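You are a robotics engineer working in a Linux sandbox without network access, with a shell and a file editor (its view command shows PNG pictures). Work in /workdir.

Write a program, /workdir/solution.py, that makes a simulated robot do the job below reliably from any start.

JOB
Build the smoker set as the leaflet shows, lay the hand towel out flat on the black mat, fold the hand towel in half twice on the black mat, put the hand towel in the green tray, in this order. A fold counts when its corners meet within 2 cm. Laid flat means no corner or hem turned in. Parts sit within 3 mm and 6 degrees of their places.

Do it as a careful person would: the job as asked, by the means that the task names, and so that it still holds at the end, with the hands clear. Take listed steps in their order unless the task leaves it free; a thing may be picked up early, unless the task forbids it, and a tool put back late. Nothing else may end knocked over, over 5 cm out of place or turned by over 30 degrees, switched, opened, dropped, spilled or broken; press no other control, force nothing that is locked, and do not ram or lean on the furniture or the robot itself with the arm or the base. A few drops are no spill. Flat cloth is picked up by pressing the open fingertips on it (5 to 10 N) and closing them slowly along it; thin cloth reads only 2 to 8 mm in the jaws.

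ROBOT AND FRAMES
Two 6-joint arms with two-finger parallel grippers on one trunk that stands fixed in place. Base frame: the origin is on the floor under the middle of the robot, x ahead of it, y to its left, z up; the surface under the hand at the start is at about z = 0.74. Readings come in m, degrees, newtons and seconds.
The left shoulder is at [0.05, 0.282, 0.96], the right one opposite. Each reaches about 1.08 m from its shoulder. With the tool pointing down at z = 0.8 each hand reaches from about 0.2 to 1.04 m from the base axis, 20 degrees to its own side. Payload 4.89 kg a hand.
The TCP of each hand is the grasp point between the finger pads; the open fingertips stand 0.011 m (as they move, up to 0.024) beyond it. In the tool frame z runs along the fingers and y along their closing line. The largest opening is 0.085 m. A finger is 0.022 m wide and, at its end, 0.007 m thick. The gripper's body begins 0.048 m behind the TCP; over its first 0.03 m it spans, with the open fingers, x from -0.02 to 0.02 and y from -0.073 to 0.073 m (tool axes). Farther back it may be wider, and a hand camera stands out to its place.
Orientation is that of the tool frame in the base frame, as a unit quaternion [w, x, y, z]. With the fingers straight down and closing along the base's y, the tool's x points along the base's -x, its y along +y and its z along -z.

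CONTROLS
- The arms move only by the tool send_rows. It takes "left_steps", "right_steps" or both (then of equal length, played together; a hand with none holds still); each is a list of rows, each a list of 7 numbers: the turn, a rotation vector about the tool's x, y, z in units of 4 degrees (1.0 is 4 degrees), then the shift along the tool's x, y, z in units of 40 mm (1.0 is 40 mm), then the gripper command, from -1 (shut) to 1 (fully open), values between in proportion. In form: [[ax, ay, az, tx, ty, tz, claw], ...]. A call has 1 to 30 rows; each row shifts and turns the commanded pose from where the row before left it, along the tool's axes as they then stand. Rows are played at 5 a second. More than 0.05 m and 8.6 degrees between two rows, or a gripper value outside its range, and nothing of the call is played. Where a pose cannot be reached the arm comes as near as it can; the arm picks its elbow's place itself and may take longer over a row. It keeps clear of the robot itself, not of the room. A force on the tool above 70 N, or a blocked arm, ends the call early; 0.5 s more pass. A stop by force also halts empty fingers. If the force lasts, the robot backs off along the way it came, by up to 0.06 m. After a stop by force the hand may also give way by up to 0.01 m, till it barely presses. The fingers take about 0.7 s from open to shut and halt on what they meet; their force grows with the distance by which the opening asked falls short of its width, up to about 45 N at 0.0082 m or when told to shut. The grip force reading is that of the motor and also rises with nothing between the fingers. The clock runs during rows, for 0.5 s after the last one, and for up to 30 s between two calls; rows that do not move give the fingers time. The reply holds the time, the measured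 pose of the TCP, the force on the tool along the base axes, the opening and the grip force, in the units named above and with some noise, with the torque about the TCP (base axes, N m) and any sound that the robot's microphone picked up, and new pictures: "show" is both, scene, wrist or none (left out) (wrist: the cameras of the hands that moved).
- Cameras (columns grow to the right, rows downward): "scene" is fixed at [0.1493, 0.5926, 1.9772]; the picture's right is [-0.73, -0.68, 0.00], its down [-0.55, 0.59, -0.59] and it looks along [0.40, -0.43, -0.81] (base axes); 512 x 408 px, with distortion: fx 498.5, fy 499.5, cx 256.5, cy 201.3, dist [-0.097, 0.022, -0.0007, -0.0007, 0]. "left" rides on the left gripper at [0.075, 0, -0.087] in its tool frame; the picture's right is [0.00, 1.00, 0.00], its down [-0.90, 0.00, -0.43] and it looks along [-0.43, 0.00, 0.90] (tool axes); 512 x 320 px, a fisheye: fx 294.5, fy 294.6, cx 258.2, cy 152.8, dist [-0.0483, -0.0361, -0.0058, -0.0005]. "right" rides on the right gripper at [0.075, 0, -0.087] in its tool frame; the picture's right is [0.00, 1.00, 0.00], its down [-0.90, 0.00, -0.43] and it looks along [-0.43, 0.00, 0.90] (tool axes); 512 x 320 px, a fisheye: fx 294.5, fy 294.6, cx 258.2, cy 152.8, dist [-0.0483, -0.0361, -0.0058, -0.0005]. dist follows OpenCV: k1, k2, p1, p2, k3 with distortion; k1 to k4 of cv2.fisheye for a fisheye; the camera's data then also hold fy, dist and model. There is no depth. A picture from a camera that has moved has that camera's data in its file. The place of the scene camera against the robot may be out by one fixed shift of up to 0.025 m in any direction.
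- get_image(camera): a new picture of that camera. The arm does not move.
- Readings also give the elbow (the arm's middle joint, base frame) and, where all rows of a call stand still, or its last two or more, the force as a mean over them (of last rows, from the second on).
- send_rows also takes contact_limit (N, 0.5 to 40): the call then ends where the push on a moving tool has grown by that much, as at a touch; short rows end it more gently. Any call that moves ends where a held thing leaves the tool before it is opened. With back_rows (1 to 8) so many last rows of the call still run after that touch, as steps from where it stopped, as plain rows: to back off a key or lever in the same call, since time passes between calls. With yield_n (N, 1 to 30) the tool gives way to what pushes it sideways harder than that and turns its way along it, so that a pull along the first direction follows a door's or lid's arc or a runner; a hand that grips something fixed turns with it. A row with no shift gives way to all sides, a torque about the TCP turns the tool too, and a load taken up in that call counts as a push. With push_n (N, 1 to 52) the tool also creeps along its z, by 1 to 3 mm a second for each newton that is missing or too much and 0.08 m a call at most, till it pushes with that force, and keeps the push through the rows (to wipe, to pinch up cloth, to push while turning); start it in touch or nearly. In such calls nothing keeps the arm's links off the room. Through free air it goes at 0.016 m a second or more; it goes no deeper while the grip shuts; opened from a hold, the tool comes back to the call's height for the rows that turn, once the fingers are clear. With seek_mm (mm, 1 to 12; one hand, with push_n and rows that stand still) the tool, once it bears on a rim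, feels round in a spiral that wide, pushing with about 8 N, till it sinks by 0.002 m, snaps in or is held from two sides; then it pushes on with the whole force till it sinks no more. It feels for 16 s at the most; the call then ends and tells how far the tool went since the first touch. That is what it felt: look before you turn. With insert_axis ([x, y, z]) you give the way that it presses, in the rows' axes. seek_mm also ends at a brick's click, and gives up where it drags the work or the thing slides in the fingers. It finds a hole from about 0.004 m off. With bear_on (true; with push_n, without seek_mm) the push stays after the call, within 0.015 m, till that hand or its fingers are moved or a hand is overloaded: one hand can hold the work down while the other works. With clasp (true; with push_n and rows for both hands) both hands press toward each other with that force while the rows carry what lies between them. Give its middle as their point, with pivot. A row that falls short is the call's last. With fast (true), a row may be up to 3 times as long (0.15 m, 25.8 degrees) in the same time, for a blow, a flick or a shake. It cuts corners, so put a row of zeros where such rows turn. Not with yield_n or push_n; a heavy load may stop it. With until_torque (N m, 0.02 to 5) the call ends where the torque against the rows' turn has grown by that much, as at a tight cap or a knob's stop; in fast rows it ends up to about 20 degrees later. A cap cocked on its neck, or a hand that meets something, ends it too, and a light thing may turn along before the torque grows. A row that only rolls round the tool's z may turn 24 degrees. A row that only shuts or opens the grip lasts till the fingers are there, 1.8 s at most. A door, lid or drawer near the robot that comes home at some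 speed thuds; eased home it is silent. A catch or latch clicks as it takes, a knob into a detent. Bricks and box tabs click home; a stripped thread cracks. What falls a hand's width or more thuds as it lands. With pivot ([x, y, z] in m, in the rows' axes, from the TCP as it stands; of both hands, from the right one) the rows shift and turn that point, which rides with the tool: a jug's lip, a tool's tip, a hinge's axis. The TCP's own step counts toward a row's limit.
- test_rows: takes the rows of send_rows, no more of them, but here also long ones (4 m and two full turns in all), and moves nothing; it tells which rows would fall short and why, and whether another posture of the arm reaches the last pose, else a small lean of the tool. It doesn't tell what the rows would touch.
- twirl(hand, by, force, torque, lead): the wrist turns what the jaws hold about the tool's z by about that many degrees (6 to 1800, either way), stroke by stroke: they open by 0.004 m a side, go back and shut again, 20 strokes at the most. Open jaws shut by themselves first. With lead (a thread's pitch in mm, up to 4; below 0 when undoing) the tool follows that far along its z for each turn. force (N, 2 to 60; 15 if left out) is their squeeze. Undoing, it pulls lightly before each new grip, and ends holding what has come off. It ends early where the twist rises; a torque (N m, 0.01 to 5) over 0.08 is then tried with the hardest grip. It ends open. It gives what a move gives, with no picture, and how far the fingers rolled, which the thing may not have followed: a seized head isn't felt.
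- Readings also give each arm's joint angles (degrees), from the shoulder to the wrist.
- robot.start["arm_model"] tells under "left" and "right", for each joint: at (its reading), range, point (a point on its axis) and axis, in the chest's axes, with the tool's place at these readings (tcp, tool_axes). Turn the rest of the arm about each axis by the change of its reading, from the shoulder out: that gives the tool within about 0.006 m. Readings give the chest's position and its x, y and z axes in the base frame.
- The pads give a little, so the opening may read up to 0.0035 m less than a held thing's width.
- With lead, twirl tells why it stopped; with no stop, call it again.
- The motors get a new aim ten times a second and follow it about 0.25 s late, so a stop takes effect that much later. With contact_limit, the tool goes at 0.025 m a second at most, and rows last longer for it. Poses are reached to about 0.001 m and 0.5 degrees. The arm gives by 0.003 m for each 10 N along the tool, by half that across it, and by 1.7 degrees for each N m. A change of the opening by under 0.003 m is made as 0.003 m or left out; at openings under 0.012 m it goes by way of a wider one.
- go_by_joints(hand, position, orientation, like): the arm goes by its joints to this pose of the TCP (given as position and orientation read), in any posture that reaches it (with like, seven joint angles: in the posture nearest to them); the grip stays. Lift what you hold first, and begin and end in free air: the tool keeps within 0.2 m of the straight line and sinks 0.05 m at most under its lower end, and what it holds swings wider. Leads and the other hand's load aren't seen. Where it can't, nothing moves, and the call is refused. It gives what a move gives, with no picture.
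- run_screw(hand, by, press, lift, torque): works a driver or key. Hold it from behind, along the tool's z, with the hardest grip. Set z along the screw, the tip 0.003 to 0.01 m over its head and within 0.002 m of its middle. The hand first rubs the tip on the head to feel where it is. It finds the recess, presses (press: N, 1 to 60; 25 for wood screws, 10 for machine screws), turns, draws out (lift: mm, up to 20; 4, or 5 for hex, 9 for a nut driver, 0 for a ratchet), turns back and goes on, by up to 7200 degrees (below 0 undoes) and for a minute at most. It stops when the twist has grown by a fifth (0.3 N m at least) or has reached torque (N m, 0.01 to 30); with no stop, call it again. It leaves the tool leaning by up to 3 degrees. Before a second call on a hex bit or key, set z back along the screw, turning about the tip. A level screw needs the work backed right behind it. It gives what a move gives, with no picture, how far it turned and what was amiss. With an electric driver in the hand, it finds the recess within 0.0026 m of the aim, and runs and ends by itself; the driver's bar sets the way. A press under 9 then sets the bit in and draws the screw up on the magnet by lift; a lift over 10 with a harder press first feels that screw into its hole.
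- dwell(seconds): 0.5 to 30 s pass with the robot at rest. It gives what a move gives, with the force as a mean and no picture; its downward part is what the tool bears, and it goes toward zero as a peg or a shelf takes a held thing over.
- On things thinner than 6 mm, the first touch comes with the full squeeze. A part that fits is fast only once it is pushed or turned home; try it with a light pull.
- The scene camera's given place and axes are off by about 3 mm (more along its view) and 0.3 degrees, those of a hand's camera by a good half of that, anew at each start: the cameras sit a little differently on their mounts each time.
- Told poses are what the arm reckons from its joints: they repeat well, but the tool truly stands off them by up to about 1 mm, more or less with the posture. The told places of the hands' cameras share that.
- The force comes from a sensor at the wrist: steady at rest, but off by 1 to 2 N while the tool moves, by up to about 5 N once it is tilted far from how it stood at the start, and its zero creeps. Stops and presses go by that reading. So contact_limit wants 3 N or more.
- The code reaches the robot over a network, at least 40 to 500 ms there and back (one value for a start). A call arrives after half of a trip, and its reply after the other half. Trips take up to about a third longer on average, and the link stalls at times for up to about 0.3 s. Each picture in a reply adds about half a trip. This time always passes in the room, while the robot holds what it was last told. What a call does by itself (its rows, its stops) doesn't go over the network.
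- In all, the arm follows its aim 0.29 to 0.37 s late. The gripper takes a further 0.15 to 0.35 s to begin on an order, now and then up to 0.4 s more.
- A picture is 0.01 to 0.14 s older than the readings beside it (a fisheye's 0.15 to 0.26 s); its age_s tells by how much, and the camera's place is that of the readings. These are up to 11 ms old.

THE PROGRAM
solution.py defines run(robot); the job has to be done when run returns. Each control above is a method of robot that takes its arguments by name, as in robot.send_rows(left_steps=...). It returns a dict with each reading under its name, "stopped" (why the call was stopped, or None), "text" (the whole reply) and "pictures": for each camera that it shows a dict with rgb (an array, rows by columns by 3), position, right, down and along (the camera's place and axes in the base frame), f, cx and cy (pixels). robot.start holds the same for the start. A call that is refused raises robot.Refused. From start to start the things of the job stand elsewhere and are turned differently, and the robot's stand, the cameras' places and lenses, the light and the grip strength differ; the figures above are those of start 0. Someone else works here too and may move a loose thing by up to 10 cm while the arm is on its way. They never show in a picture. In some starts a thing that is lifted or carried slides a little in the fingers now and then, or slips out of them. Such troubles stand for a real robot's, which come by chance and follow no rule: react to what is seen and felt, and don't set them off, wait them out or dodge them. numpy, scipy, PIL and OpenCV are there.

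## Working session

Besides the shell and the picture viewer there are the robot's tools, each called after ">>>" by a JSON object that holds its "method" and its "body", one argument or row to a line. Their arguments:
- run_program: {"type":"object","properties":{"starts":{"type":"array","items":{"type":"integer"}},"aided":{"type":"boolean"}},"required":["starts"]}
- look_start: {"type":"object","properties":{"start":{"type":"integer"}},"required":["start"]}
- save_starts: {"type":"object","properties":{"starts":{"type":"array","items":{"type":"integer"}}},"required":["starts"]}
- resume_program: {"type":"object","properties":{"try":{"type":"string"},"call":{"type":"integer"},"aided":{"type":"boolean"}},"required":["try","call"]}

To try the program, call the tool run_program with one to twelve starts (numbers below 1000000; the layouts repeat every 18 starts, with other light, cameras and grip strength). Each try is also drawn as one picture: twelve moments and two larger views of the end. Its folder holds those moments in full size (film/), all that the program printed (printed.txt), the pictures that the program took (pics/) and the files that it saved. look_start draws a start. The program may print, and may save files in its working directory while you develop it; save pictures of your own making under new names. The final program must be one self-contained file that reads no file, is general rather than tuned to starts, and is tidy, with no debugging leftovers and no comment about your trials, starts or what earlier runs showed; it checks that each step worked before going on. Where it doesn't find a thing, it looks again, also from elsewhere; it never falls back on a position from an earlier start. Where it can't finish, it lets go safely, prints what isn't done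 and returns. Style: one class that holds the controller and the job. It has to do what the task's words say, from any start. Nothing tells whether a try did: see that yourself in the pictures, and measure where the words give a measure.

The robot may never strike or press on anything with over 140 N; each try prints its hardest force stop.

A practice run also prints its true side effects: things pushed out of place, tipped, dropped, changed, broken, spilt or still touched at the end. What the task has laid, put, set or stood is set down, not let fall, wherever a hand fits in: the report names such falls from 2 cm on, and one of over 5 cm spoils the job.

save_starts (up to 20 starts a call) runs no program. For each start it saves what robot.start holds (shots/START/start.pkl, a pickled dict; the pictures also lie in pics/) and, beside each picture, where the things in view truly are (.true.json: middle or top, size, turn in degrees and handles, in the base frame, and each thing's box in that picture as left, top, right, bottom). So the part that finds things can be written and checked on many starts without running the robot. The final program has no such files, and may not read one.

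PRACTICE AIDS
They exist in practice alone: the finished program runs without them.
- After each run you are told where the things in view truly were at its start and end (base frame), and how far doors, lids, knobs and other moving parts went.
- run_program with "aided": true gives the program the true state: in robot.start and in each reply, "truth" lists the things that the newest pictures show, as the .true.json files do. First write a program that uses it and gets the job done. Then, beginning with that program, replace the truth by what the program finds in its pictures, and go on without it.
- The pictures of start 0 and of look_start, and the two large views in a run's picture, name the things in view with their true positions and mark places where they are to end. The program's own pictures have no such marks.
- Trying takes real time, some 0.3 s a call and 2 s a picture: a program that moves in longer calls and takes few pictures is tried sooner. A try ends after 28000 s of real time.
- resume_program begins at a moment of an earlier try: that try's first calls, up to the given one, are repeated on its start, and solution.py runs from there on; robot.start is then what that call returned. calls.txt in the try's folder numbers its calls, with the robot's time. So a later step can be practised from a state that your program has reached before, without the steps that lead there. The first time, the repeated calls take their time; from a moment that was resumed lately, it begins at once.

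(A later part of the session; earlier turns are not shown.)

```bash
cd /workdir; cat src/30_parts*
```

```text
    # ------------------------------------------------------------------ finding the board and the parts

    def ground(self, name, place):
        """The height of a loose thing's middle: on the board, on the table, on the mat, or half on each."""
        if name in PARTS and "board" in self.places and self.beside(place, "board") < 0:
            return self.top_of("board")[2]
        inside = -(np.abs(self.in_mat_frame(place)) - MAT / 2).max()
        reach = BOARD[0] / 2 if name == "board" else 0.7 * PARTS[name]["radius"]
        if inside < -reach:
            return self.table
        return self.table + MAT_THICKNESS * min(1.0, reach / max(reach - inside, 1e-6))

    def top_of(self, name):
        return self.places[name][:3] + height_of(name) * UP

    def board_overlap(self):
        """The way along the board that leads off the mat, and how far the board must go that way to be clear of it."""
        board = self.places["board"]
        away = heading(self.mat_yaw - 90 + wrap(board[3] - self.mat_yaw + 90, 180))
        outline = board[:2] + rectangle_edges(BOARD, 0, part=1)[:, 0, :2] @ axes(board[3])
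        return away, next(shift for shift in np.arange(0, 0.8, 0.002)
                          if not within(outline + shift * away, self.mat, self.mat_yaw, MAT).any())

    def seat_of(self, name):
        """Where a part's foot belongs, as (x, y, z, yaw); the tin goes to the robot's right, the dish to its left."""
        board = self.places["board"]
        along = {"tin": 1, "dish": -1}.get(name, 0) * RECESS_SPACING
        yaw = wrap(board[3] + 90, 180) - 90
        under = board if PARTS[name]["on"] == "board" else self.seat_of(PARTS[name]["on"])
        level, (away, overlap) = under[2] + PARTS[name]["seat"], self.board_overlap()
        slope = MAT_THICKNESS / (BOARD[0] - overlap) if 0 < overlap < BOARD[0] / 2 else 0.0
        return np.array([*(board[:2] + along * heading(yaw) + (level - board[2]) * slope * away), level, yaw])

    def follow_board(self):
        """Takes the parts that are in their seats to be there, wherever the board now is."""
        for name in self.seated:
            self.places[name] = self.seat_of(name)

    def least_score(self, name):
        """The edge score that shows a thing to be there; the board's recesses show less once they are filled."""
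        return 0.19 if name == "board" and self.seated else 0.3

    def find_things(self, pictures, names):
        """Searches the table for the board or loose parts, the most distinct first, and notes those it finds."""
        grid = plan_grid(self.on_mat(0.06, -0.33), (0.3, 0.47), 0.0015)
        fields = functools.lru_cache(None)(lambda z: self.edge_field(pictures, grid, self.table + z))
        for name in [*names, *(self.seated if "board" in names else ())]:
            self.places.pop(name, None)
        for base, name in itertools.product((0, BOARD_TOP), SEARCH_ORDER):
            if name not in names or name in self.places or (base and "board" not in self.places):
                continue
            edges, period = edges_of(name), {"board": 180, "stone": 90}.get(name, 0)
            yaws = np.arange(0, period, 3.0 if name == "board" else 10.0) if period else [0.0]
            poses = [pose + [0, 0, base, 0]
                     for pose in self.likely_poses(lambda z: fields(round(z + base, 4)), grid, edges, yaws, 16)]
            fits = [self.fit_outline(pictures, edges, pose, (0.001, 0.001, 0, 1.5 * bool(period)), 3, 2) for pose in poses
                    if self.on_table(pose) and abs(self.ground(name, pose) - pose[2]) < 0.005
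                    and self.clearance(pose[None, :3], ["board"] if base else []) > 0.008]
            pose, score = max(fits, key=lambda fit: fit[1], default=(None, 0))
            if score > self.least_score(name) + 0.03:
                self.places[name] = np.array([*pose[:2], self.ground(name, pose), pose[3]])
                if name == "board":
                    self.follow_board()

    def search(self, names):
        """Looks over the parts' side of the table again for things that aren't where they were."""
        for near, far in ((-0.09, 0.11), (-0.02, 0.18)):
            spots = ((near, -0.27), (near, -0.5), (far, -0.5), (far, -0.27), (far - 0.1, -0.06))
            pictures = [self.look({"right": self.view_pose("right", at(self.on_mat(*spot), self.table), 0.36)})[0]
                        for spot in spots]
            self.find_things(pictures, names)
            if all(name in self.places for name in names):
                return

    def visible_edges(self, name, pictures):
        """The edge samples of a thing that no part hides from any of the cameras."""
        edges, place = edges_of(name), self.places[name]
        points = place[:3] + edges[:, 0] @ turn(UP, place[3]).T
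        hidden = np.zeros(len(edges), bool)
        for picture, other in itertools.product(pictures, PARTS.keys() & self.places.keys() - {name}):
            if (name, other) != ("stone", "glass"):
                rays = points + (picture["position"] - points) * np.linspace(0.01, 0.8, 40)[:, None, None]
                level = (rays[..., 2] > self.places[other][2]) & (rays[..., 2] < self.top_of(other)[2])
                hidden |= (level & (self.beside(rays, other) < 0) & (points[:, 2] < self.top_of(other)[2] - 0.003)).any(0)
        return edges[~hidden] if hidden.mean() < 0.8 else edges

    def measure(self, name, pictures, span=5):
        """Fits a thing closely round the place it is thought to have. True, and the place noted, if it is there."""
        steps = np.array((0.0012, 0.0012, 0, {"board": 0.6, "stone": 3}.get(name, 0)))
        fits = []
        for picture in pictures:
            edges = self.visible_edges(name, [picture])
            place = self.fit_outline([picture], edges, self.places[name], steps, 1, span)[0]
            fits.append(self.fit_outline([picture], edges, place, steps / 2, 3, 2))
        places = np.array([place for place, score in fits if score > self.least_score(name)])
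        if not len(places) or np.ptp(places[:, :2], axis=0).max() > 0.006:
            return False
        self.places[name] = places.mean(0)
        return True

    def look_round(self, name, yaw):
        """Pictures of a part from opposite sides, so that errors in the camera's place cancel."""
        first = self.close_look(self.top_of(name), wrap(yaw, 180) - 180 * np.sign(wrap(yaw, 180) + 1e-6))
        return [first, self.close_look(self.top_of(name), wrap(self.yaw_of(first["tool"][1]) + 180))]

    def calibrate(self):
        """Looks at the board with the wrist turned three ways and corrects the right camera's place on its hand."""
        frames, fits = [], []
        for yaw in (-60, 20, 100):
            picture = self.close_look(self.top_of("board"), yaw, 0.2)
            if not self.measure("board", [picture], 6):
                return False
            frames.append(picture["tool"][1])
            fits.append(self.fit_outline([picture], self.visible_edges("board", [picture]), self.places["board"],
                                         (5e-4, 5e-4, 1e-3, 0.2), 4, 2)[0])
        height = self.places["board"][2]
        system = np.concatenate([np.c_[np.eye(3)[:, :2], -frame] for frame in frames] + [0.05 * np.eye(5)[2:]])
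        values = np.concatenate([fit[:3] - height * UP for fit in fits] + [np.zeros(3)])
        solution = np.linalg.lstsq(system, values, rcond=None)[0]
        if np.abs(system @ solution - values).max() > 0.002:
            return False
        self.mount["right"] += solution[2:]
        self.places["board"] = np.array([*solution[:2], height, np.median([fit[3] for fit in fits])])
        self.follow_board()
        return True

    def locate_board(self):
        """Makes sure of the board's place, searching for it if need be."""
        for _ in range(4):
            if "board" in self.places and self.calibrate():
                return
            self.search(["board", *(name for name in PARTS if name not in self.seated)])
        raise RuntimeError("the slate board was not found")

    def read_tin(self):
        """Looks at the tin's side from all round and notes its turn; its plain red side is its back."""
        place = self.places["tin"]
        radial = heading(np.arange(360.0)).T
        side = at(np.broadcast_to(place[:2] + 0.0207 * radial, (5, 360, 2)), place[2] + np.linspace(0.018, 0.026, 5)[:, None])
        redness, weight = np.zeros((2, 360))
        for yaw in (-120, 0, 120):
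            picture = self.close_look(place[:3] + 0.022 * UP, yaw, 0.2, 42)
            pixels, sight = project(picture, side), picture["position"] - side
            rays = side + sight * np.linspace(0.1, 0.8, 15)[:, None, None, None]
            free = np.all([(self.beside(rays, name) > 0) | (rays[..., 2] > self.top_of(name)[2]) for name in self.seated], (0, 1))
            facing = np.clip((unit(sight)[..., :2] * radial).sum(-1) - 0.1, 0, 1) ** 2
            facing *= free & (sample(picture["clear"], pixels) > 0.99)
            colour = np.log(sample(picture["colour"], pixels) + 4)
            redness += (facing * np.clip((colour[..., 0] - colour[..., 1] - 0.62) / 0.3, -1, 1)).sum(0)
            weight += facing.sum(0)
        plain = ndimage.uniform_filter1d(redness / (weight + 0.02), TIN_PLAIN_SIDE, mode="wrap")
        place[3] = wrap(ndimage.gaussian_filter1d(plain, 3, mode="wrap").argmax() - 90.0)

    # ------------------------------------------------------------------ building the smoker set

    @staticmethod
    def grip_position(name, place, frame):
        """Where the TCP is when the fingers hold a part that stands at a place."""
        part = PARTS[name]
        tips = place[:3] + (part["tips"] + 0.011 * abs(frame[2, 0])) * UP
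        return tips - tip_length(part["width"]) * frame[:, 2]

    def grips_round(self, name, place, lean, gap, skip):
        """For every ten degrees round a part at a place, the tool's axes and the room that they leave."""
        frames = [downward(yaw, lean, yaw) for yaw in place[3] + np.arange(0, 360, 10)]
        rooms = np.full(len(frames), -1.0)
        for index, frame in enumerate(frames):
            position = self.grip_position(name, place, frame)
            if self.reaches("right", position, frame) and self.reaches("right", position + 0.02 * UP, frame):
                room = min(self.hand_clearance(position + rise * UP, frame, gap, skip) for rise in (0, 0.025, 0.05))
                rooms[index] = min(room, 0.02) - abs(self.posture("right", position, frame)[1]) / 100000
        return frames, rooms

    def plan_grip(self, name):
        """The tool's axes for taking a part and for setting it down: with room, turning it right, leaning least."""
        width, seat = PARTS[name]["width"], self.seat_of(name)
        tower = [] if name in ("tin", "dish") else self.seated
        under = [name, "board", *tower] if self.beside(self.places[name], "board") < 0 else [name]
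        tens = np.arange(0, 360, 10)
        unturned = np.abs(wrap(tens[:, None] - tens, PARTS[name].get("period", 10)))
        plans = []
        for lean in (0, 6, -6, 12, -12, 18, 24, 30):
            takes, take_rooms = self.grips_round(name, self.places[name], lean, min(width + 0.018, OPEN), under)
            leaves, leave_rooms = self.grips_round(name, seat, lean, width + 0.012, [name, "board", *tower])
            if name == "stone":
                take_rooms[tens % 90 > 0] = -1
            room = np.minimum.outer(take_rooms, leave_rooms)
            worth = np.where(room > 0.003, 0.5, 0) + room + 0.1 * np.add.outer(take_rooms, leave_rooms) - unturned / 1000
            pair = np.unravel_index(worth.argmax(), worth.shape)
            plans.append((worth[pair], room[pair], takes[pair[0]], leaves[pair[1]]))
            if room[pair] > 0.003 and unturned[pair] == 0:
                break
        _, room, *frames = max(plans, key=lambda plan: plan[0])
        if room < -0.004:
            raise RuntimeError(f"there is no room to handle the {name}")
        return frames

    def take(self, name, frame):
        """Grips a part. Returns its foot and axes in the tool frame, or None."""
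        part, place = PARTS[name], self.places[name]
        position, gap = self.grip_position(name, place, frame), min(part["width"] + 0.018, OPEN)
        above = position + (part["height"] - part["tips"] + 0.008) * UP
        if not self.travel({"right": (*self.within_reach("right", above, frame), gap)}, above[2] - self.table + 0.01, rests=2):
            return None
        there = self.measure(name, [self.snap("right")], 3) and np.linalg.norm(self.places[name][:2] - place[:2]) < 0.003
        self.places[name] = place
        if not there:
            return None
        if self.move({"right": (position, frame)}, step=0.005, contact_limit=5):
            self.move({"right": (position, frame, 0.0), "rows": 4}, {"rows": 4})
        if not self.holds(name):
            self.move({"right": (None, None, gap), "rows": 3}, {"rows": 4}, {"right": (above + 0.02 * UP,)}, step=0.015)
            return None
        position, frame = self.pose("right")
        del self.places[name]
        return frame.T @ (place[:3] - position) * [1, 0, 1], frame.T @ turn(UP, self.yaw_of(frame))

    def holds(self, name):
        return self.gap["right"] == 0 and abs(self.opening("right") - PARTS[name]["width"]) < 0.0045

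    @staticmethod
    def holding(grip, point, yaw):
        """The right hand's pose with the foot of what it holds at a point."""
        foot, upright = grip
        frame = turn(UP, yaw) @ upright.T
        return point[:3] - frame @ foot, frame

    def carry(self, name, grip, place, yaw):
        """Takes a held part to above a place, as low over all things as it may be if it slides in the fingers."""
        part, (foot, upright) = PARTS[name], grip
        headroom = max(0.012, part["height"] - part["tips"] + 0.004)
        rings = [circle_edges(part["radius"] * size, 0.008 - headroom, count=12)[:, 0] for size in (0.4, 1)]
        self.load = foot + np.concatenate(rings) @ upright.T
        start, held = self.pose("right")
        goal, frame = self.holding(grip, at(place, self.table + headroom), yaw)
        start = (at(start, goal[2]), held, 0.0)
        way = [start] + self.waypoints([{"right": (goal, frame)}], 0.015, {"right": start})["right"]
        rises = [next((rise for rise in np.arange(0, 0.25, 0.004)
                       if self.hand_clearance(position + rise * UP, frame, part["width"]) > 0.0079), 0.25)
                 for position, frame, _ in way]
        self.load = self.load[:0]
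        levels = ndimage.maximum_filter1d(rises, 5)
        levels[0] = max(levels[0], self.pose("right")[0][2] + 0.012 - goal[2])
        legs = [{"right": self.within_reach("right", position + level * UP, frame)} for (position, frame, _), level in zip(way, levels)]
        return (self.move({**legs[0], "step": 0.008}, {"rows": 1}, *legs[1:], {"rows": 2}, step=0.02)
                and self.holds(name))

    def slide_of(self, name, grip):
        """How far the camera shows a held part to have slid down between the fingers."""
        picture = self.snap("right")
        (position, frame), (foot, upright) = picture["tool"], grip
        slides = np.arange(-0.002, PARTS[name]["height"] - PARTS[name]["tips"], 0.0005)
        feet = position + (foot - slides[:, None] * upright[:, 2]) @ frame.T
        places = feet[:, None] + np.linspace(-0.002, 0.002, 9)[:, None] * frame[:, 0]
        scores = self.edge_score([picture], edges_of(name), places, frame @ upright).max(1)
        self.note("SLIDE", name, slides[scores.argmax()] * 1000, scores.max(), scores[slides < 0.002].max())
        return slides[scores.argmax()] if scores.max() > max(0.3, scores[slides < 0.002].max() + 0.12) else 0.0

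    def lower(self, name, grip, place, yaw, rim):
        """Lowers a held part past a rim of some height until it stands at a place. True if it got down there."""
        asides, shorts = [np.zeros(2)] + [0.0013 * heading(angle) for angle in range(0, 360, 90)], []
        for aside in asides:
            high, low = ({"right": self.holding(grip, place[:3] + at(aside, rise), yaw)} for rise in (rim + 0.004, -0.005))
            if self.move(high, {"rows": 1}, step=0.005, contact_limit=4):
                self.move(low, step=0.002, contact_limit=4)
            if not self.holds(name):
                return False
            position, frame = self.pose("right")
            short = (position + frame @ grip[0])[2] - place[2]
            self.note("DEPTH", name, aside, short * 1000, rim * 1000, self.state["right_wrist_force"], self.state["right_wrist_torque"])
            if short < 0.003 or short - self.slide_of(name, grip) < 0.003:
                return True
            self.move({"right": (position + 0.004 * UP,)})
            shorts.append(short)
            if len(shorts) == 5:
                deepest = 90 * np.argmin(shorts[1:])
                asides += [0.0026 * heading(deepest + swing) for swing in (0, 50, -50)]
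        return False

    def lower_stone(self, grip, place, yaw):
        """Lowers the stone as deep into the glass as the fingers fit. True if it got there."""
        position, frame = self.holding(grip, place[:3] + STONE_DROP * UP, yaw)
        self.move({"right": (position + 0.05 * UP, frame)}, {"rows": 1}, {"right": (position, frame)}, step=0.004, contact_limit=4)
        return self.pose("right")[0][2] < position[2] + 0.004

    def release(self, name, deep=False):
        """Opens the fingers a little and draws them up off a part; deep in the glass they narrow again first."""
        part = PARTS[name]
        gap, (position, frame) = part["width"] + (0.0045 if deep else 0.013), self.pose("right")
        for rise in np.arange(0, 0.01, 0.002):
            self.move({"right": (position + rise * UP,)}, {"right": (None, None, gap)}, {"rows": 5})
            if self.opening("right") < gap - 0.002:
                self.move({"rows": 4, "right": ()})
            if deep:
                self.move({"right": (None, None, 0.019)}, {"rows": 5})
            if not deep or self.opening("right") < 0.022:
                break
        rise = 0.045 if deep else part["height"] - part["tips"] + 0.012
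        self.move({"right": self.within_reach("right", position + rise * UP, frame)}, step=0.008)

    def set_in(self, name, grip, origin, yaw):
        """Sets a held part in its seat or, failing that, back where it came from. True if it went to its seat."""
        origin_yaw, seat = self.yaw_of(self.pose("right")[1]), self.seat_of(name)
        rim = self.top_of("basket" if name == "lid" else PARTS[name]["on"])[2] - seat[2]
        arrived = self.carry(name, grip, seat, yaw)
        board = self.places["board"]
        if arrived and self.measure("board", [self.snap("right")], 3):
            moved = self.places["board"] - board
            if np.linalg.norm(moved[:2]) < 0.0025 and abs(moved[3]) < 1.5:
                self.places["board"] = board
                if self.lower_stone(grip, seat, yaw) if name == "stone" else self.lower(name, grip, seat, yaw, rim):
                    self.places[name] = seat
                    self.release(name, name == "stone")
                    return True
        if self.holds(name) and self.carry(name, grip, origin, origin_yaw):
            self.lower(name, grip, origin, origin_yaw, 0.0)
        if self.holds(name):
            self.places[name] = origin
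        self.release(name)
        return False

    def sits_right(self, name, tolerance):
        """Looks at a part in its seat from two sides. True if it is there and in the middle of its seat."""
        pictures = self.look_round("glass" if name == "stone" else name, self.places["board"][3])
        if name in ("coaster", "tin", "dish"):
            self.measure("board", pictures, 2)
        if not self.measure(name, pictures, 6):
            del self.places[name]
            return False
        error = self.places[name] - self.seat_of(name)
        self.note("SITS", name, error[:3] * 1000, wrap(error[3], PARTS[name].get("period", 1)))
        return name == "stone" or np.linalg.norm(error[:2]) < tolerance

    def note(self, *_):
        pass

    def place_part(self, name):
        """Finds a part, takes it and sets it in its place, until it is seen to sit there."""
        loose = [other for other in PARTS if other not in self.seated]
        fresh = True
        for attempt in range(7):
            if name not in self.places:
                self.search(loose)
                fresh = True
            if name not in self.places:
                break
            if fresh:
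                if not self.measure(name, self.look_round(name, self.yaw_of(self.plan_grip(name)[0]))):
                    del self.places[name]
                    continue
                if name == "tin" and self.places[name][2] != self.seat_of(name)[2]:
                    self.read_tin()
            origin = self.places[name]
            take, leave = self.plan_grip(name)
            grip = self.take(name, take)
            fresh = grip is None or not self.set_in(name, grip, origin, self.yaw_of(leave))
            if fresh and grip is not None:
                self.locate_board()
                if name not in self.places:
                    self.places[name] = self.seat_of(name)
                    fresh = False
            if not fresh and self.sits_right(name, 0.0022 + 0.0002 * attempt):
                self.seated.append(name)
                return
        raise RuntimeError(f"the {name} could not be set in its place")

    def clear_mat(self):
        """Pushes the finished set off the mat, if it lies on it, with the fingertips against the board's end."""
        for _ in range(3):
            board, (away, distance) = self.places["board"], self.board_overlap()
            if distance < 0.005:
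                return
            frame, gap = downward(bearing(away)), 0.05
            start = at(board[:2] - away * (BOARD[0] / 2 + 0.021), self.table + 0.006 + tip_length(gap))
            self.travel({"right": (start + 0.04 * UP, frame, gap)}, 0.2)
            if self.move({"right": (start,)}, step=0.005, contact_limit=5):
                self.move({"right": (start + at(away, 0) * (distance + 0.014),)}, step=0.004, contact_limit=20)
            end = self.pose("right")[0]
            self.move({"right": (end - at(away, 0) * 0.012,)}, {"right": (end + at(-0.012 * away, 0.04),)}, step=0.012)
            board[:2] += away * max(0, (end - start)[:2] @ away - 0.01)
            board[2] = self.ground("board", board)
            self.follow_board()
            self.locate_board()
        raise RuntimeError("the board could not be moved off the mat")

    def build_smoker(self):
        self.rest("left")
        self.locate_board()
        for name in PARTS:
            self.place_part(name)
        self.clear_mat()
```

```bash
cd /workdir; sed -n 1,290p src/40_towel*
```

```text
    # ------------------------------------------------------------------ finding the towel

    def find_towel(self, pictures, height=0.006):
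        """The towel as seen from above: its outline, area, centre and whether all of it was in view."""
        pitch = 0.0015
        grid = plan_grid(self.on_mat(0.05, 0.13), (0.33, 0.45), pitch, self.mat_yaw)
        pale, shown = self.pale_things(pictures, grid, self.table + height)
        pale &= self.on_table(grid) & (self.behind_stands(grid) < -0.004)
        mask = cv2.morphologyEx(pale.astype(np.uint8), cv2.MORPH_OPEN, disc(1))
        mask = cv2.morphologyEx(mask, cv2.MORPH_CLOSE, disc(3))
        contours = cv2.findContours(mask, cv2.RETR_EXTERNAL, cv2.CHAIN_APPROX_NONE)[0]
        contour = max(contours, key=cv2.contourArea, default=None)
        if contour is None or cv2.contourArea(contour) * pitch ** 2 < 0.004:
            return None
        columns, rows = contour[:, 0].T
        outline = ndimage.gaussian_filter1d(grid[rows, columns], 1.0, axis=0, mode="wrap")
        length = np.r_[0, np.cumsum(np.linalg.norm(np.diff(outline, axis=0), axis=1))]
        outline = np.stack([np.interp(np.arange(0, length[-1], 0.002), length, c) for c in outline.T], -1)
        if cv2.contourArea(outline.astype(np.float32), oriented=True) < 0:
            outline = outline[::-1]
        body = cv2.drawContours(np.zeros_like(mask), [contour], 0, 1, -1) > 0
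        hidden = cv2.dilate((~shown).astype(np.uint8), disc(3))[rows, columns]
        return {"outline": outline, "area": body.sum() * pitch ** 2, "centre": grid[body].mean(0),
                "body": grid[::4, ::4][body[::4, ::4]], "whole": hidden.mean() < 0.01}

    def look_at_towel(self, centre, height=0.006):
        """Looks at the towel from two sides, and again from elsewhere while it is not all in view."""
        search = [self.on_mat(*spot) for spot in ((0, 0), (-0.05, 0.3), (0.15, 0.33), (-0.05, -0.15))]
        towel = None
        for _ in range(6):
            beside = at(heading(self.mat_yaw + 90) * 0.07, 0)
            target = at(centre, self.table)
            views = {hand: self.view_pose(hand, target + SIDE[hand] * beside, 0.44, self.mat_yaw - 90 * SIDE[hand])
                     for hand in HANDS}
            if all(frame[2, 2] < -0.9 for _, frame, _ in views.values()):
                pictures = self.look(views)
            else:
                hand = min(HANDS, key=lambda name: views[name][1][2, 2])
                self.rest(OTHER[hand])
                poses = [self.view_pose(hand, target + side * beside, 0.46, self.mat_yaw - 30 * side) for side in (1, -1)]
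                pictures = [self.look({hand: pose})[0] for pose in poses]
            towel = self.find_towel(pictures, height)
            if towel is not None and towel["whole"]:
                break
            if towel is None and not search:
                break
            centre = search.pop(0) if towel is None else towel["centre"]
        if towel is None:
            raise RuntimeError("the towel was not found")
        return towel

    @staticmethod
    def towel_tips(outline):
        """The points of an outline: each with its place, its inward direction and how like a true corner it is."""
        ahead, behind = unit(np.roll(outline, -7, 0) - outline), unit(outline - np.roll(outline, 7, 0))
        bend = np.degrees(np.arctan2(behind[:, 0] * ahead[:, 1] - behind[:, 1] * ahead[:, 0], (behind * ahead).sum(1)))
        tips = []
        for index in np.flatnonzero((bend > 28) & (bend == ndimage.maximum_filter1d(bend, 17, mode="wrap"))):
            sides, middles, ragged = [], [], 0.0
            for sign in (-1, 1):
                run = outline[(index + sign * np.arange(3, 19)) % len(outline)]
                _, spread, directions = np.linalg.svd(run - run.mean(0))
                sides.append(directions[0] * np.sign(directions[0] @ (run[-1] - run[0])))
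                middles.append(run.mean(0))
                ragged += spread[1] / np.sqrt(len(run))
            angle = np.degrees(np.arccos(np.clip(sides[0] @ sides[1], -1, 1)))
            lengths = np.linalg.lstsq(np.array([sides[0], -sides[1]]).T, middles[1] - middles[0], rcond=None)[0]
            blunt = np.linalg.norm(middles[0] + sides[0] * lengths[0] - outline[index])
            square = np.exp(-0.5 * ((angle - 90) / (12 if angle > 90 else 25)) ** 2)
            crisp = np.exp(-0.5 * (max(blunt - 0.003, 0) / 0.003) ** 2 - 0.5 * (max(ragged - 0.0008, 0) / 0.0015) ** 2)
            tips.append({"at": outline[index], "inward": unit(sides[0] + sides[1]), "corner": square * crisp})
        return tips

    def towel_rectangle(self, towel):
        """The rectangle that fits the towel best: centre, yaw (nearest the mat's), size, and the worst misfit."""
        outline = towel["outline"]
        centre, _, yaw = cv2.minAreaRect((outline * 1000).astype(np.float32))
        yaw = self.mat_yaw + wrap(yaw - self.mat_yaw, 90)
        size = np.ptp(outline @ axes(yaw).T, axis=0)

        def misfit(values):
            return (np.abs((outline - values[:2]) @ axes(values[2]).T) - values[3:] / 2).max(1)

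        fit = least_squares(misfit, [*np.array(centre) / 1000, yaw, *size], loss="soft_l1", f_scale=0.002,
                            x_scale=[1, 1, 400, 1, 1]).x
        corners = fit[:2] + (np.array([(1, 1), (1, -1), (-1, -1), (-1, 1)]) * fit[3:] / 2) @ axes(fit[2])
        missing = np.linalg.norm(outline[:, None] - corners, axis=-1).min(0)
        return {"centre": fit[:2], "yaw": fit[2], "size": fit[3:], "misfit": np.abs(misfit(fit)).max(),
                "corner_gap": missing.max()}

    @staticmethod
    def lies_flat(shape, slack=0.004):
        """Whether a fitted towel has its full size, straight hems and all four corners out."""
        return max(np.abs(shape["size"] - TOWEL).max(), shape["misfit"] + 0.001, shape["corner_gap"]) < 0.006 + slack

    def corner_points(self, picture, corner, own, height):
        """From straight above, the top layer's corner and the two outermost tips of a pile; None if the top is creased."""
        local = plan_grid([0.045, 0.045], 0.07, 0.0005)
        colour, seen = self.rectify(picture, corner + local @ own, self.table + height)
        light, _, green = self.tints(colour)
        inner = seen & (local.min(-1) > 0.015) & (local.max(-1) < 0.065)
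        cloth = seen & (light > np.median(light[inner]) - 0.8) & (green < 0.3) if inner.any() else inner
        labels = ndimage.label(cv2.morphologyEx(cloth.astype(np.uint8), cv2.MORPH_OPEN, disc(2)))[0]
        if np.count_nonzero(labels[inner]) < 4000:
            return None
        cloth = labels == np.bincount(labels[inner])[1:].argmax() + 1
        rough = 1.0 - cloth
        for axis, blur, window in ((0, (1, 4), (9, 1)), (1, (4, 1), (1, 9))):
            slope = np.abs(np.gradient(ndimage.gaussian_filter(np.log(colour + 12).mean(-1), blur), axis=axis))
            ridge = ndimage.white_tophat(slope, window) * (slope == ndimage.maximum_filter1d(slope, 5, axis))
            rough = np.maximum(rough, np.clip(ridge / (0.004 + 1.5 * np.percentile(slope[inner], 75)) - 1, 0, 1))
        rough = ndimage.maximum_filter(rough, 3) * ndimage.minimum_filter(seen, 21)
        patch = plan_grid([0, 0], 0.04, 0.0005)
        distance = np.linalg.norm(patch, axis=-1)
        wedge = ((patch.min(-1) >= 0.1 * patch.max(-1)) & (distance < 0.04)) / (0.002 + distance)
        smooth = cloth & (cv2.filter2D(rough, -1, wedge / wedge.sum(), borderType=cv2.BORDER_CONSTANT) < 0.025)
        top = local.reshape(-1, 2)[np.where(smooth, local.sum(-1), 1).argmin()]
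        creases = ndimage.label((rough > 0.5) & (local > top + 0.015).all(-1), np.ones((3, 3)))[0]
        self.crease = np.bincount(creases.ravel())[1:].max(initial=0)
        if not smooth.any() or self.crease > 350:
            return None
        tips = [local[cloth][(local[cloth] @ heading(angle)).argmin()] for angle in (22, 68)]
        return corner + (np.array([top, *tips]) + [(0.0005, 0.0), (0.0012, -0.0005), (0.0005, 0.0007)]) @ own

    def look_at_corner(self, shape, side, height):
        """The corner points at the near end of the towel's left (1) or right (-1) side, seen two ways round; or None."""
        own = axes(shape["yaw"]) * [[1], [-side]]
        corner = shape["centre"] - shape["size"] / 2 @ own
        target = at(corner + 0.008 * own.sum(0), self.table + height)
        self.rest("right")
        first = 90 if self.yaw_of(self.pose("left")[1]) > self.mat_yaw else -90
        found = [self.corner_points(self.close_look(target, self.mat_yaw + yaw, 0.17, 16.5, "left", -16.5), corner, own, height)
                 for yaw in (first, -first)]
        found = [points for points in found if points is not None]
        if not found:
            return None
        points, insets = np.mean(found, 0), [top - tip for top, _, tip in found]
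        if np.linalg.norm(insets[0] - insets[-1]) > 0.006:
            points[0] = points[2] + max(insets, key=np.linalg.norm)
        return points

    def on_the_mat(self, towel, margin=0.0):
        return within(towel["outline"], self.mat, self.mat_yaw, MAT, margin).all()

    # ------------------------------------------------------------------ handling cloth

    def pinch_pose(self, hand, hem, inward, bite, camera_side):
        """A pose with a fingertip on the table on either side of a hem, and the pose that it shuts to; or None."""
        depth, spare, creep, dip = bite
        point, gap = hem + inward * (depth - spare) / 2, depth + spare
        yaw = bearing(inward) - 90
        if -heading(yaw) @ camera_side < 0:
            yaw += 180
        options = itertools.product((0, 15, -15, 30, -30, 45, -45), range(-36, 37, 4), (0, 180), {dip, (0, 0)})
        for swing, lean, flip, dips in sorted(options, key=lambda o: abs(o[0]) + abs(o[1]) + o[2] / 3 - o[3][1]):
            frame = downward(yaw + swing + flip, lean, yaw + swing)
            inner = np.sign(frame[:2, 1] @ inward) * frame[:, 1]
            still = at(point, self.table + MAT_THICKNESS + 0.011 * abs(frame[2, 0])) + creep * gap / 2 * inner
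            first, last = (turn(np.cross(frame[:, 2], inner), angle) for angle in dips)
            position = still - first @ (creep * gap / 2 * inner + tip_length(gap) * frame[:, 2])
            shut = still - tip_length(0) * last @ frame[:, 2], last @ frame
            fingertips = point + np.outer([-1, 1], frame[:2, 1]) * (gap / 2 + 0.004)
            if (self.reaches(hand, position + 0.03 * UP, first @ frame) and self.reaches(hand, shut[0] + 0.02 * UP, shut[1])
                    and self.on_table(fingertips, 0.004).all() and self.hand_clearance(position, first @ frame, gap) > 0.004
                    and self.hand_clearance(*shut, 0.0) > 0.004):
                return position, first @ frame, gap, shut
        return None

    def half_shut(self, pose, part, offset):
        """A pinch part of the way from open to shut, its fingertips keeping their level."""
        position, frame, gap, (shut, turned) = pose
        tips = (1 - part) * (position + tip_length(gap) * frame[:, 2]) + part * (shut + tip_length(0) * turned[:, 2])
        frame = frame @ Rotation.from_rotvec(part * Rotation.from_matrix(frame.T @ turned).as_rotvec()).as_matrix()
        gap = max((1 - part) * gap, self.v.get("squeeze", 0))
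        return offset + tips - tip_length(gap) * frame[:, 2], frame, gap

    def pinch(self, poses, thickness=0.008):
        """Presses the open fingertips on the cloth and shuts them. Returns the hands that hold it."""
        self.rest(*(hand for hand in HANDS if hand not in poses))
        above = {hand: self.within_reach(hand, p + 0.08 * UP, f) + (g,) for hand, (p, f, g, _) in poses.items()}
        near, down = ({hand: (p + rise * UP, f) for hand, (p, f, _, _) in poses.items()} for rise in (thickness + 0.02, thickness))
        if not self.approach(above, 0.2) or not self.move(near, {**down, "step": 0.01}):
            return []
        count = int(max(8, *(gap / 0.006 for _, _, gap, _ in poses.values())))
        shutting = [{hand: self.half_shut(pose, part, self.pose(hand)[0] - pose[0]) for hand, pose in poses.items()}
                    for part in np.arange(1, count + 1) / count]
        self.move({**{hand: () for hand in poses}, "rows": 3}, *shutting, {"rows": 2}, push_n=self.v.get("push", 7))
        self.move({**{hand: (self.pose(hand)[0] + 0.015 * UP,) for hand in poses}, "step": 0.008})
        return [hand for hand in poses if self.holds_cloth(hand)]

    def holds_cloth(self, hand):
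        return self.gap[hand] < 0.018 and self.opening(hand) > 0.0012

    def cloth_pose(self, hand, point, height, frame):
        """The pose with the shut fingertips at a height over a point of the mat."""
        return self.within_reach(hand, at(point, self.table + MAT_THICKNESS + height), frame, tip_length(0.005))

    def cloth_poses(self, spots, lean, toward):
        """Poses for hands at {hand: (point, height, yaw)}, leaning as far as asked while the arms stay well apart."""
        for part in np.linspace(1, 0, 15):
            poses = {hand: self.cloth_pose(hand, point, height, downward(yaw, part * lean, toward))
                     for hand, (point, height, yaw) in spots.items()}
            if self.arms_apart(poses) > 0.05:
                break
        return poses

    def fingertips(self, hand):
        position, frame = self.pose(hand)
        return position + tip_length(0.005) * frame[:, 2]

    def let_go(self, hands, away=np.zeros(2), gap=0.035):
        """Opens the fingers a little, the lower one staying in place, and draws them off upward and in a direction."""
        opened, off, clear = {}, {}, {}
        for hand in hands:
            position, frame = self.pose(hand)
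            position = position + frame[:, 1] * np.clip(3 * frame[2, 1], -1, 1) * gap / 2
            tips = position + tip_length(gap) * frame[:, 2]
            opened[hand] = (position, None, gap)
            off[hand] = self.within_reach(hand, position + at(0.025 * away, 0.028), frame)
            clear[hand] = self.within_reach(hand, tips + at(0.035 * away, 0.08), downward(self.yaw_of(frame)), tip_length(gap))
        opening = ({**opened, "rows": 4}, {"rows": 3})
        if not self.move(*opening, {**off, "step": 0.008}, clear, step=0.02):
            self.move({hand: (None, None, gap) for hand in hands}, {"rows": 6}, clear, step=0.012)

    def set_cloth_down(self, hands):
        """Lowers whatever cloth the hands hold and lets it go."""
        holding = [hand for hand in hands if self.holds_cloth(hand)]
        if holding:
            self.move({hand: self.cloth_pose(hand, self.fingertips(hand), 0.03, self.pose(hand)[1]) for hand in holding},
                      step=0.025)
        self.let_go(hands)

    # ------------------------------------------------------------------ laying the towel out

    def take_a_corner(self, towel, pull, hand, misses, least_inset=0.0):
        """Pinches the towel's most corner-like tip in about a direction. Returns the way into the cloth, or None."""
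        def worth(tip):
            missed = sum(np.linalg.norm(tip["at"] - point) < 0.03 for point in misses)
            return tip["corner"] - 1.2 * (tip["inward"] @ pull) - 0.6 * missed + self.random.normal(0, 0.15)

        bite = (min(0.036 + 0.01 * len(misses), 0.06), 0.009, 0.0, (0, 0))
        tips = sorted(self.towel_tips(towel["outline"]), key=worth, reverse=True)
        for inset, tip in itertools.product(least_inset + np.array([0, 0.015, 0.035]), tips):
            pose = self.pinch_pose(hand, tip["at"] + inset * tip["inward"], tip["inward"], bite, heading(180 - 30 * SIDE[hand]))
            if pose is not None:
                if self.pinch({hand: pose}, 0.016):
                    return tip["inward"]
                misses.append(tip["at"])
                self.let_go([hand])
                return None
        raise RuntimeError("no point of the towel can be taken hold of")

    def drag_towel(self, towel, misses):
        """Pulls the towel by a tip across the middle of the mat. Returns where it should then lie."""
        pull = unit(self.on_mat(0.03, 0) - towel["centre"] + self.random.normal(0, 0.01, 2))
        end = self.on_mat(*np.clip(self.in_mat_frame(self.mat + 0.16 * pull) + [0.02, 0], -0.14, [0.11, 0.15]))
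        hand = min(HANDS, key=lambda name: max(np.linalg.norm(p - self.shoulder(name)[:2]) for p in (towel["centre"], end)))
        inward = self.take_a_corner(towel, pull, hand, misses)
        if inward is None:
            return towel["centre"]
        held = self.pose(hand)[1]
        yaw = self.yaw_of(held) + np.clip(wrap(bearing(-pull) - bearing(inward)), -45, 45)
        frame = downward(np.clip(yaw, -130, 130))
        self.move({hand: self.cloth_pose(hand, self.fingertips(hand), 0.05, held)},
                  {hand: self.cloth_pose(hand, end - 0.03 * pull, 0.05, frame)},
                  {hand: self.cloth_pose(hand, end, 0.01, frame)}, step=0.03)
        self.let_go([hand], pull / 2)
        return end - 0.17 * pull

    def trail_towel(self):
        """Lets the towel hang by the left hand alone and lays it out along the mat's diagonal."""
        way = heading(self.mat_yaw + 45)
        held = self.pose("left")[1]
        yaw = self.mat_yaw + (-45 if abs(wrap(self.yaw_of(held) - self.mat_yaw + 45)) < 150 else 135)
        path = ((0.22, 0.39, 0), (0.2, 0.34, 5), (0.14, 0.3, 10), (0.0, 0.16, 20), (-0.13, 0.03, 25), (-0.16, 0.012, 25))
        first, *legs = (self.cloth_poses({"left": (self.mat + along * way, height, yaw)}, lean, bearing(way))
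                        for along, height, lean in path)
        lift = {"left": self.cloth_pose("left", self.fingertips("left"), 0.39, held)}
        if self.move(lift, first, {"rows": 3}, *legs, step=0.028):
            self.let_go(["left"], -way, 0.02)
        else:
            self.set_cloth_down(["left"])

    def lifting(self, tips):
        """Legs that lift the towel from {hand: fingertips} and bring the edge between them across the mat."""
        middle, line = (tips["left"] + tips["right"])[:2] / 2, (tips["left"] - tips["right"])[:2]
        width, swing = np.linalg.norm(line) - 0.01, wrap(bearing(line) - self.mat_yaw - 90)
        legs = []
        for part, height in ((0.0, 0.1), (0.33, 0.24), (0.67, 0.3)):
            centre = middle + (self.mat - middle) * min(1, 0.25 + 1.5 * part)
```

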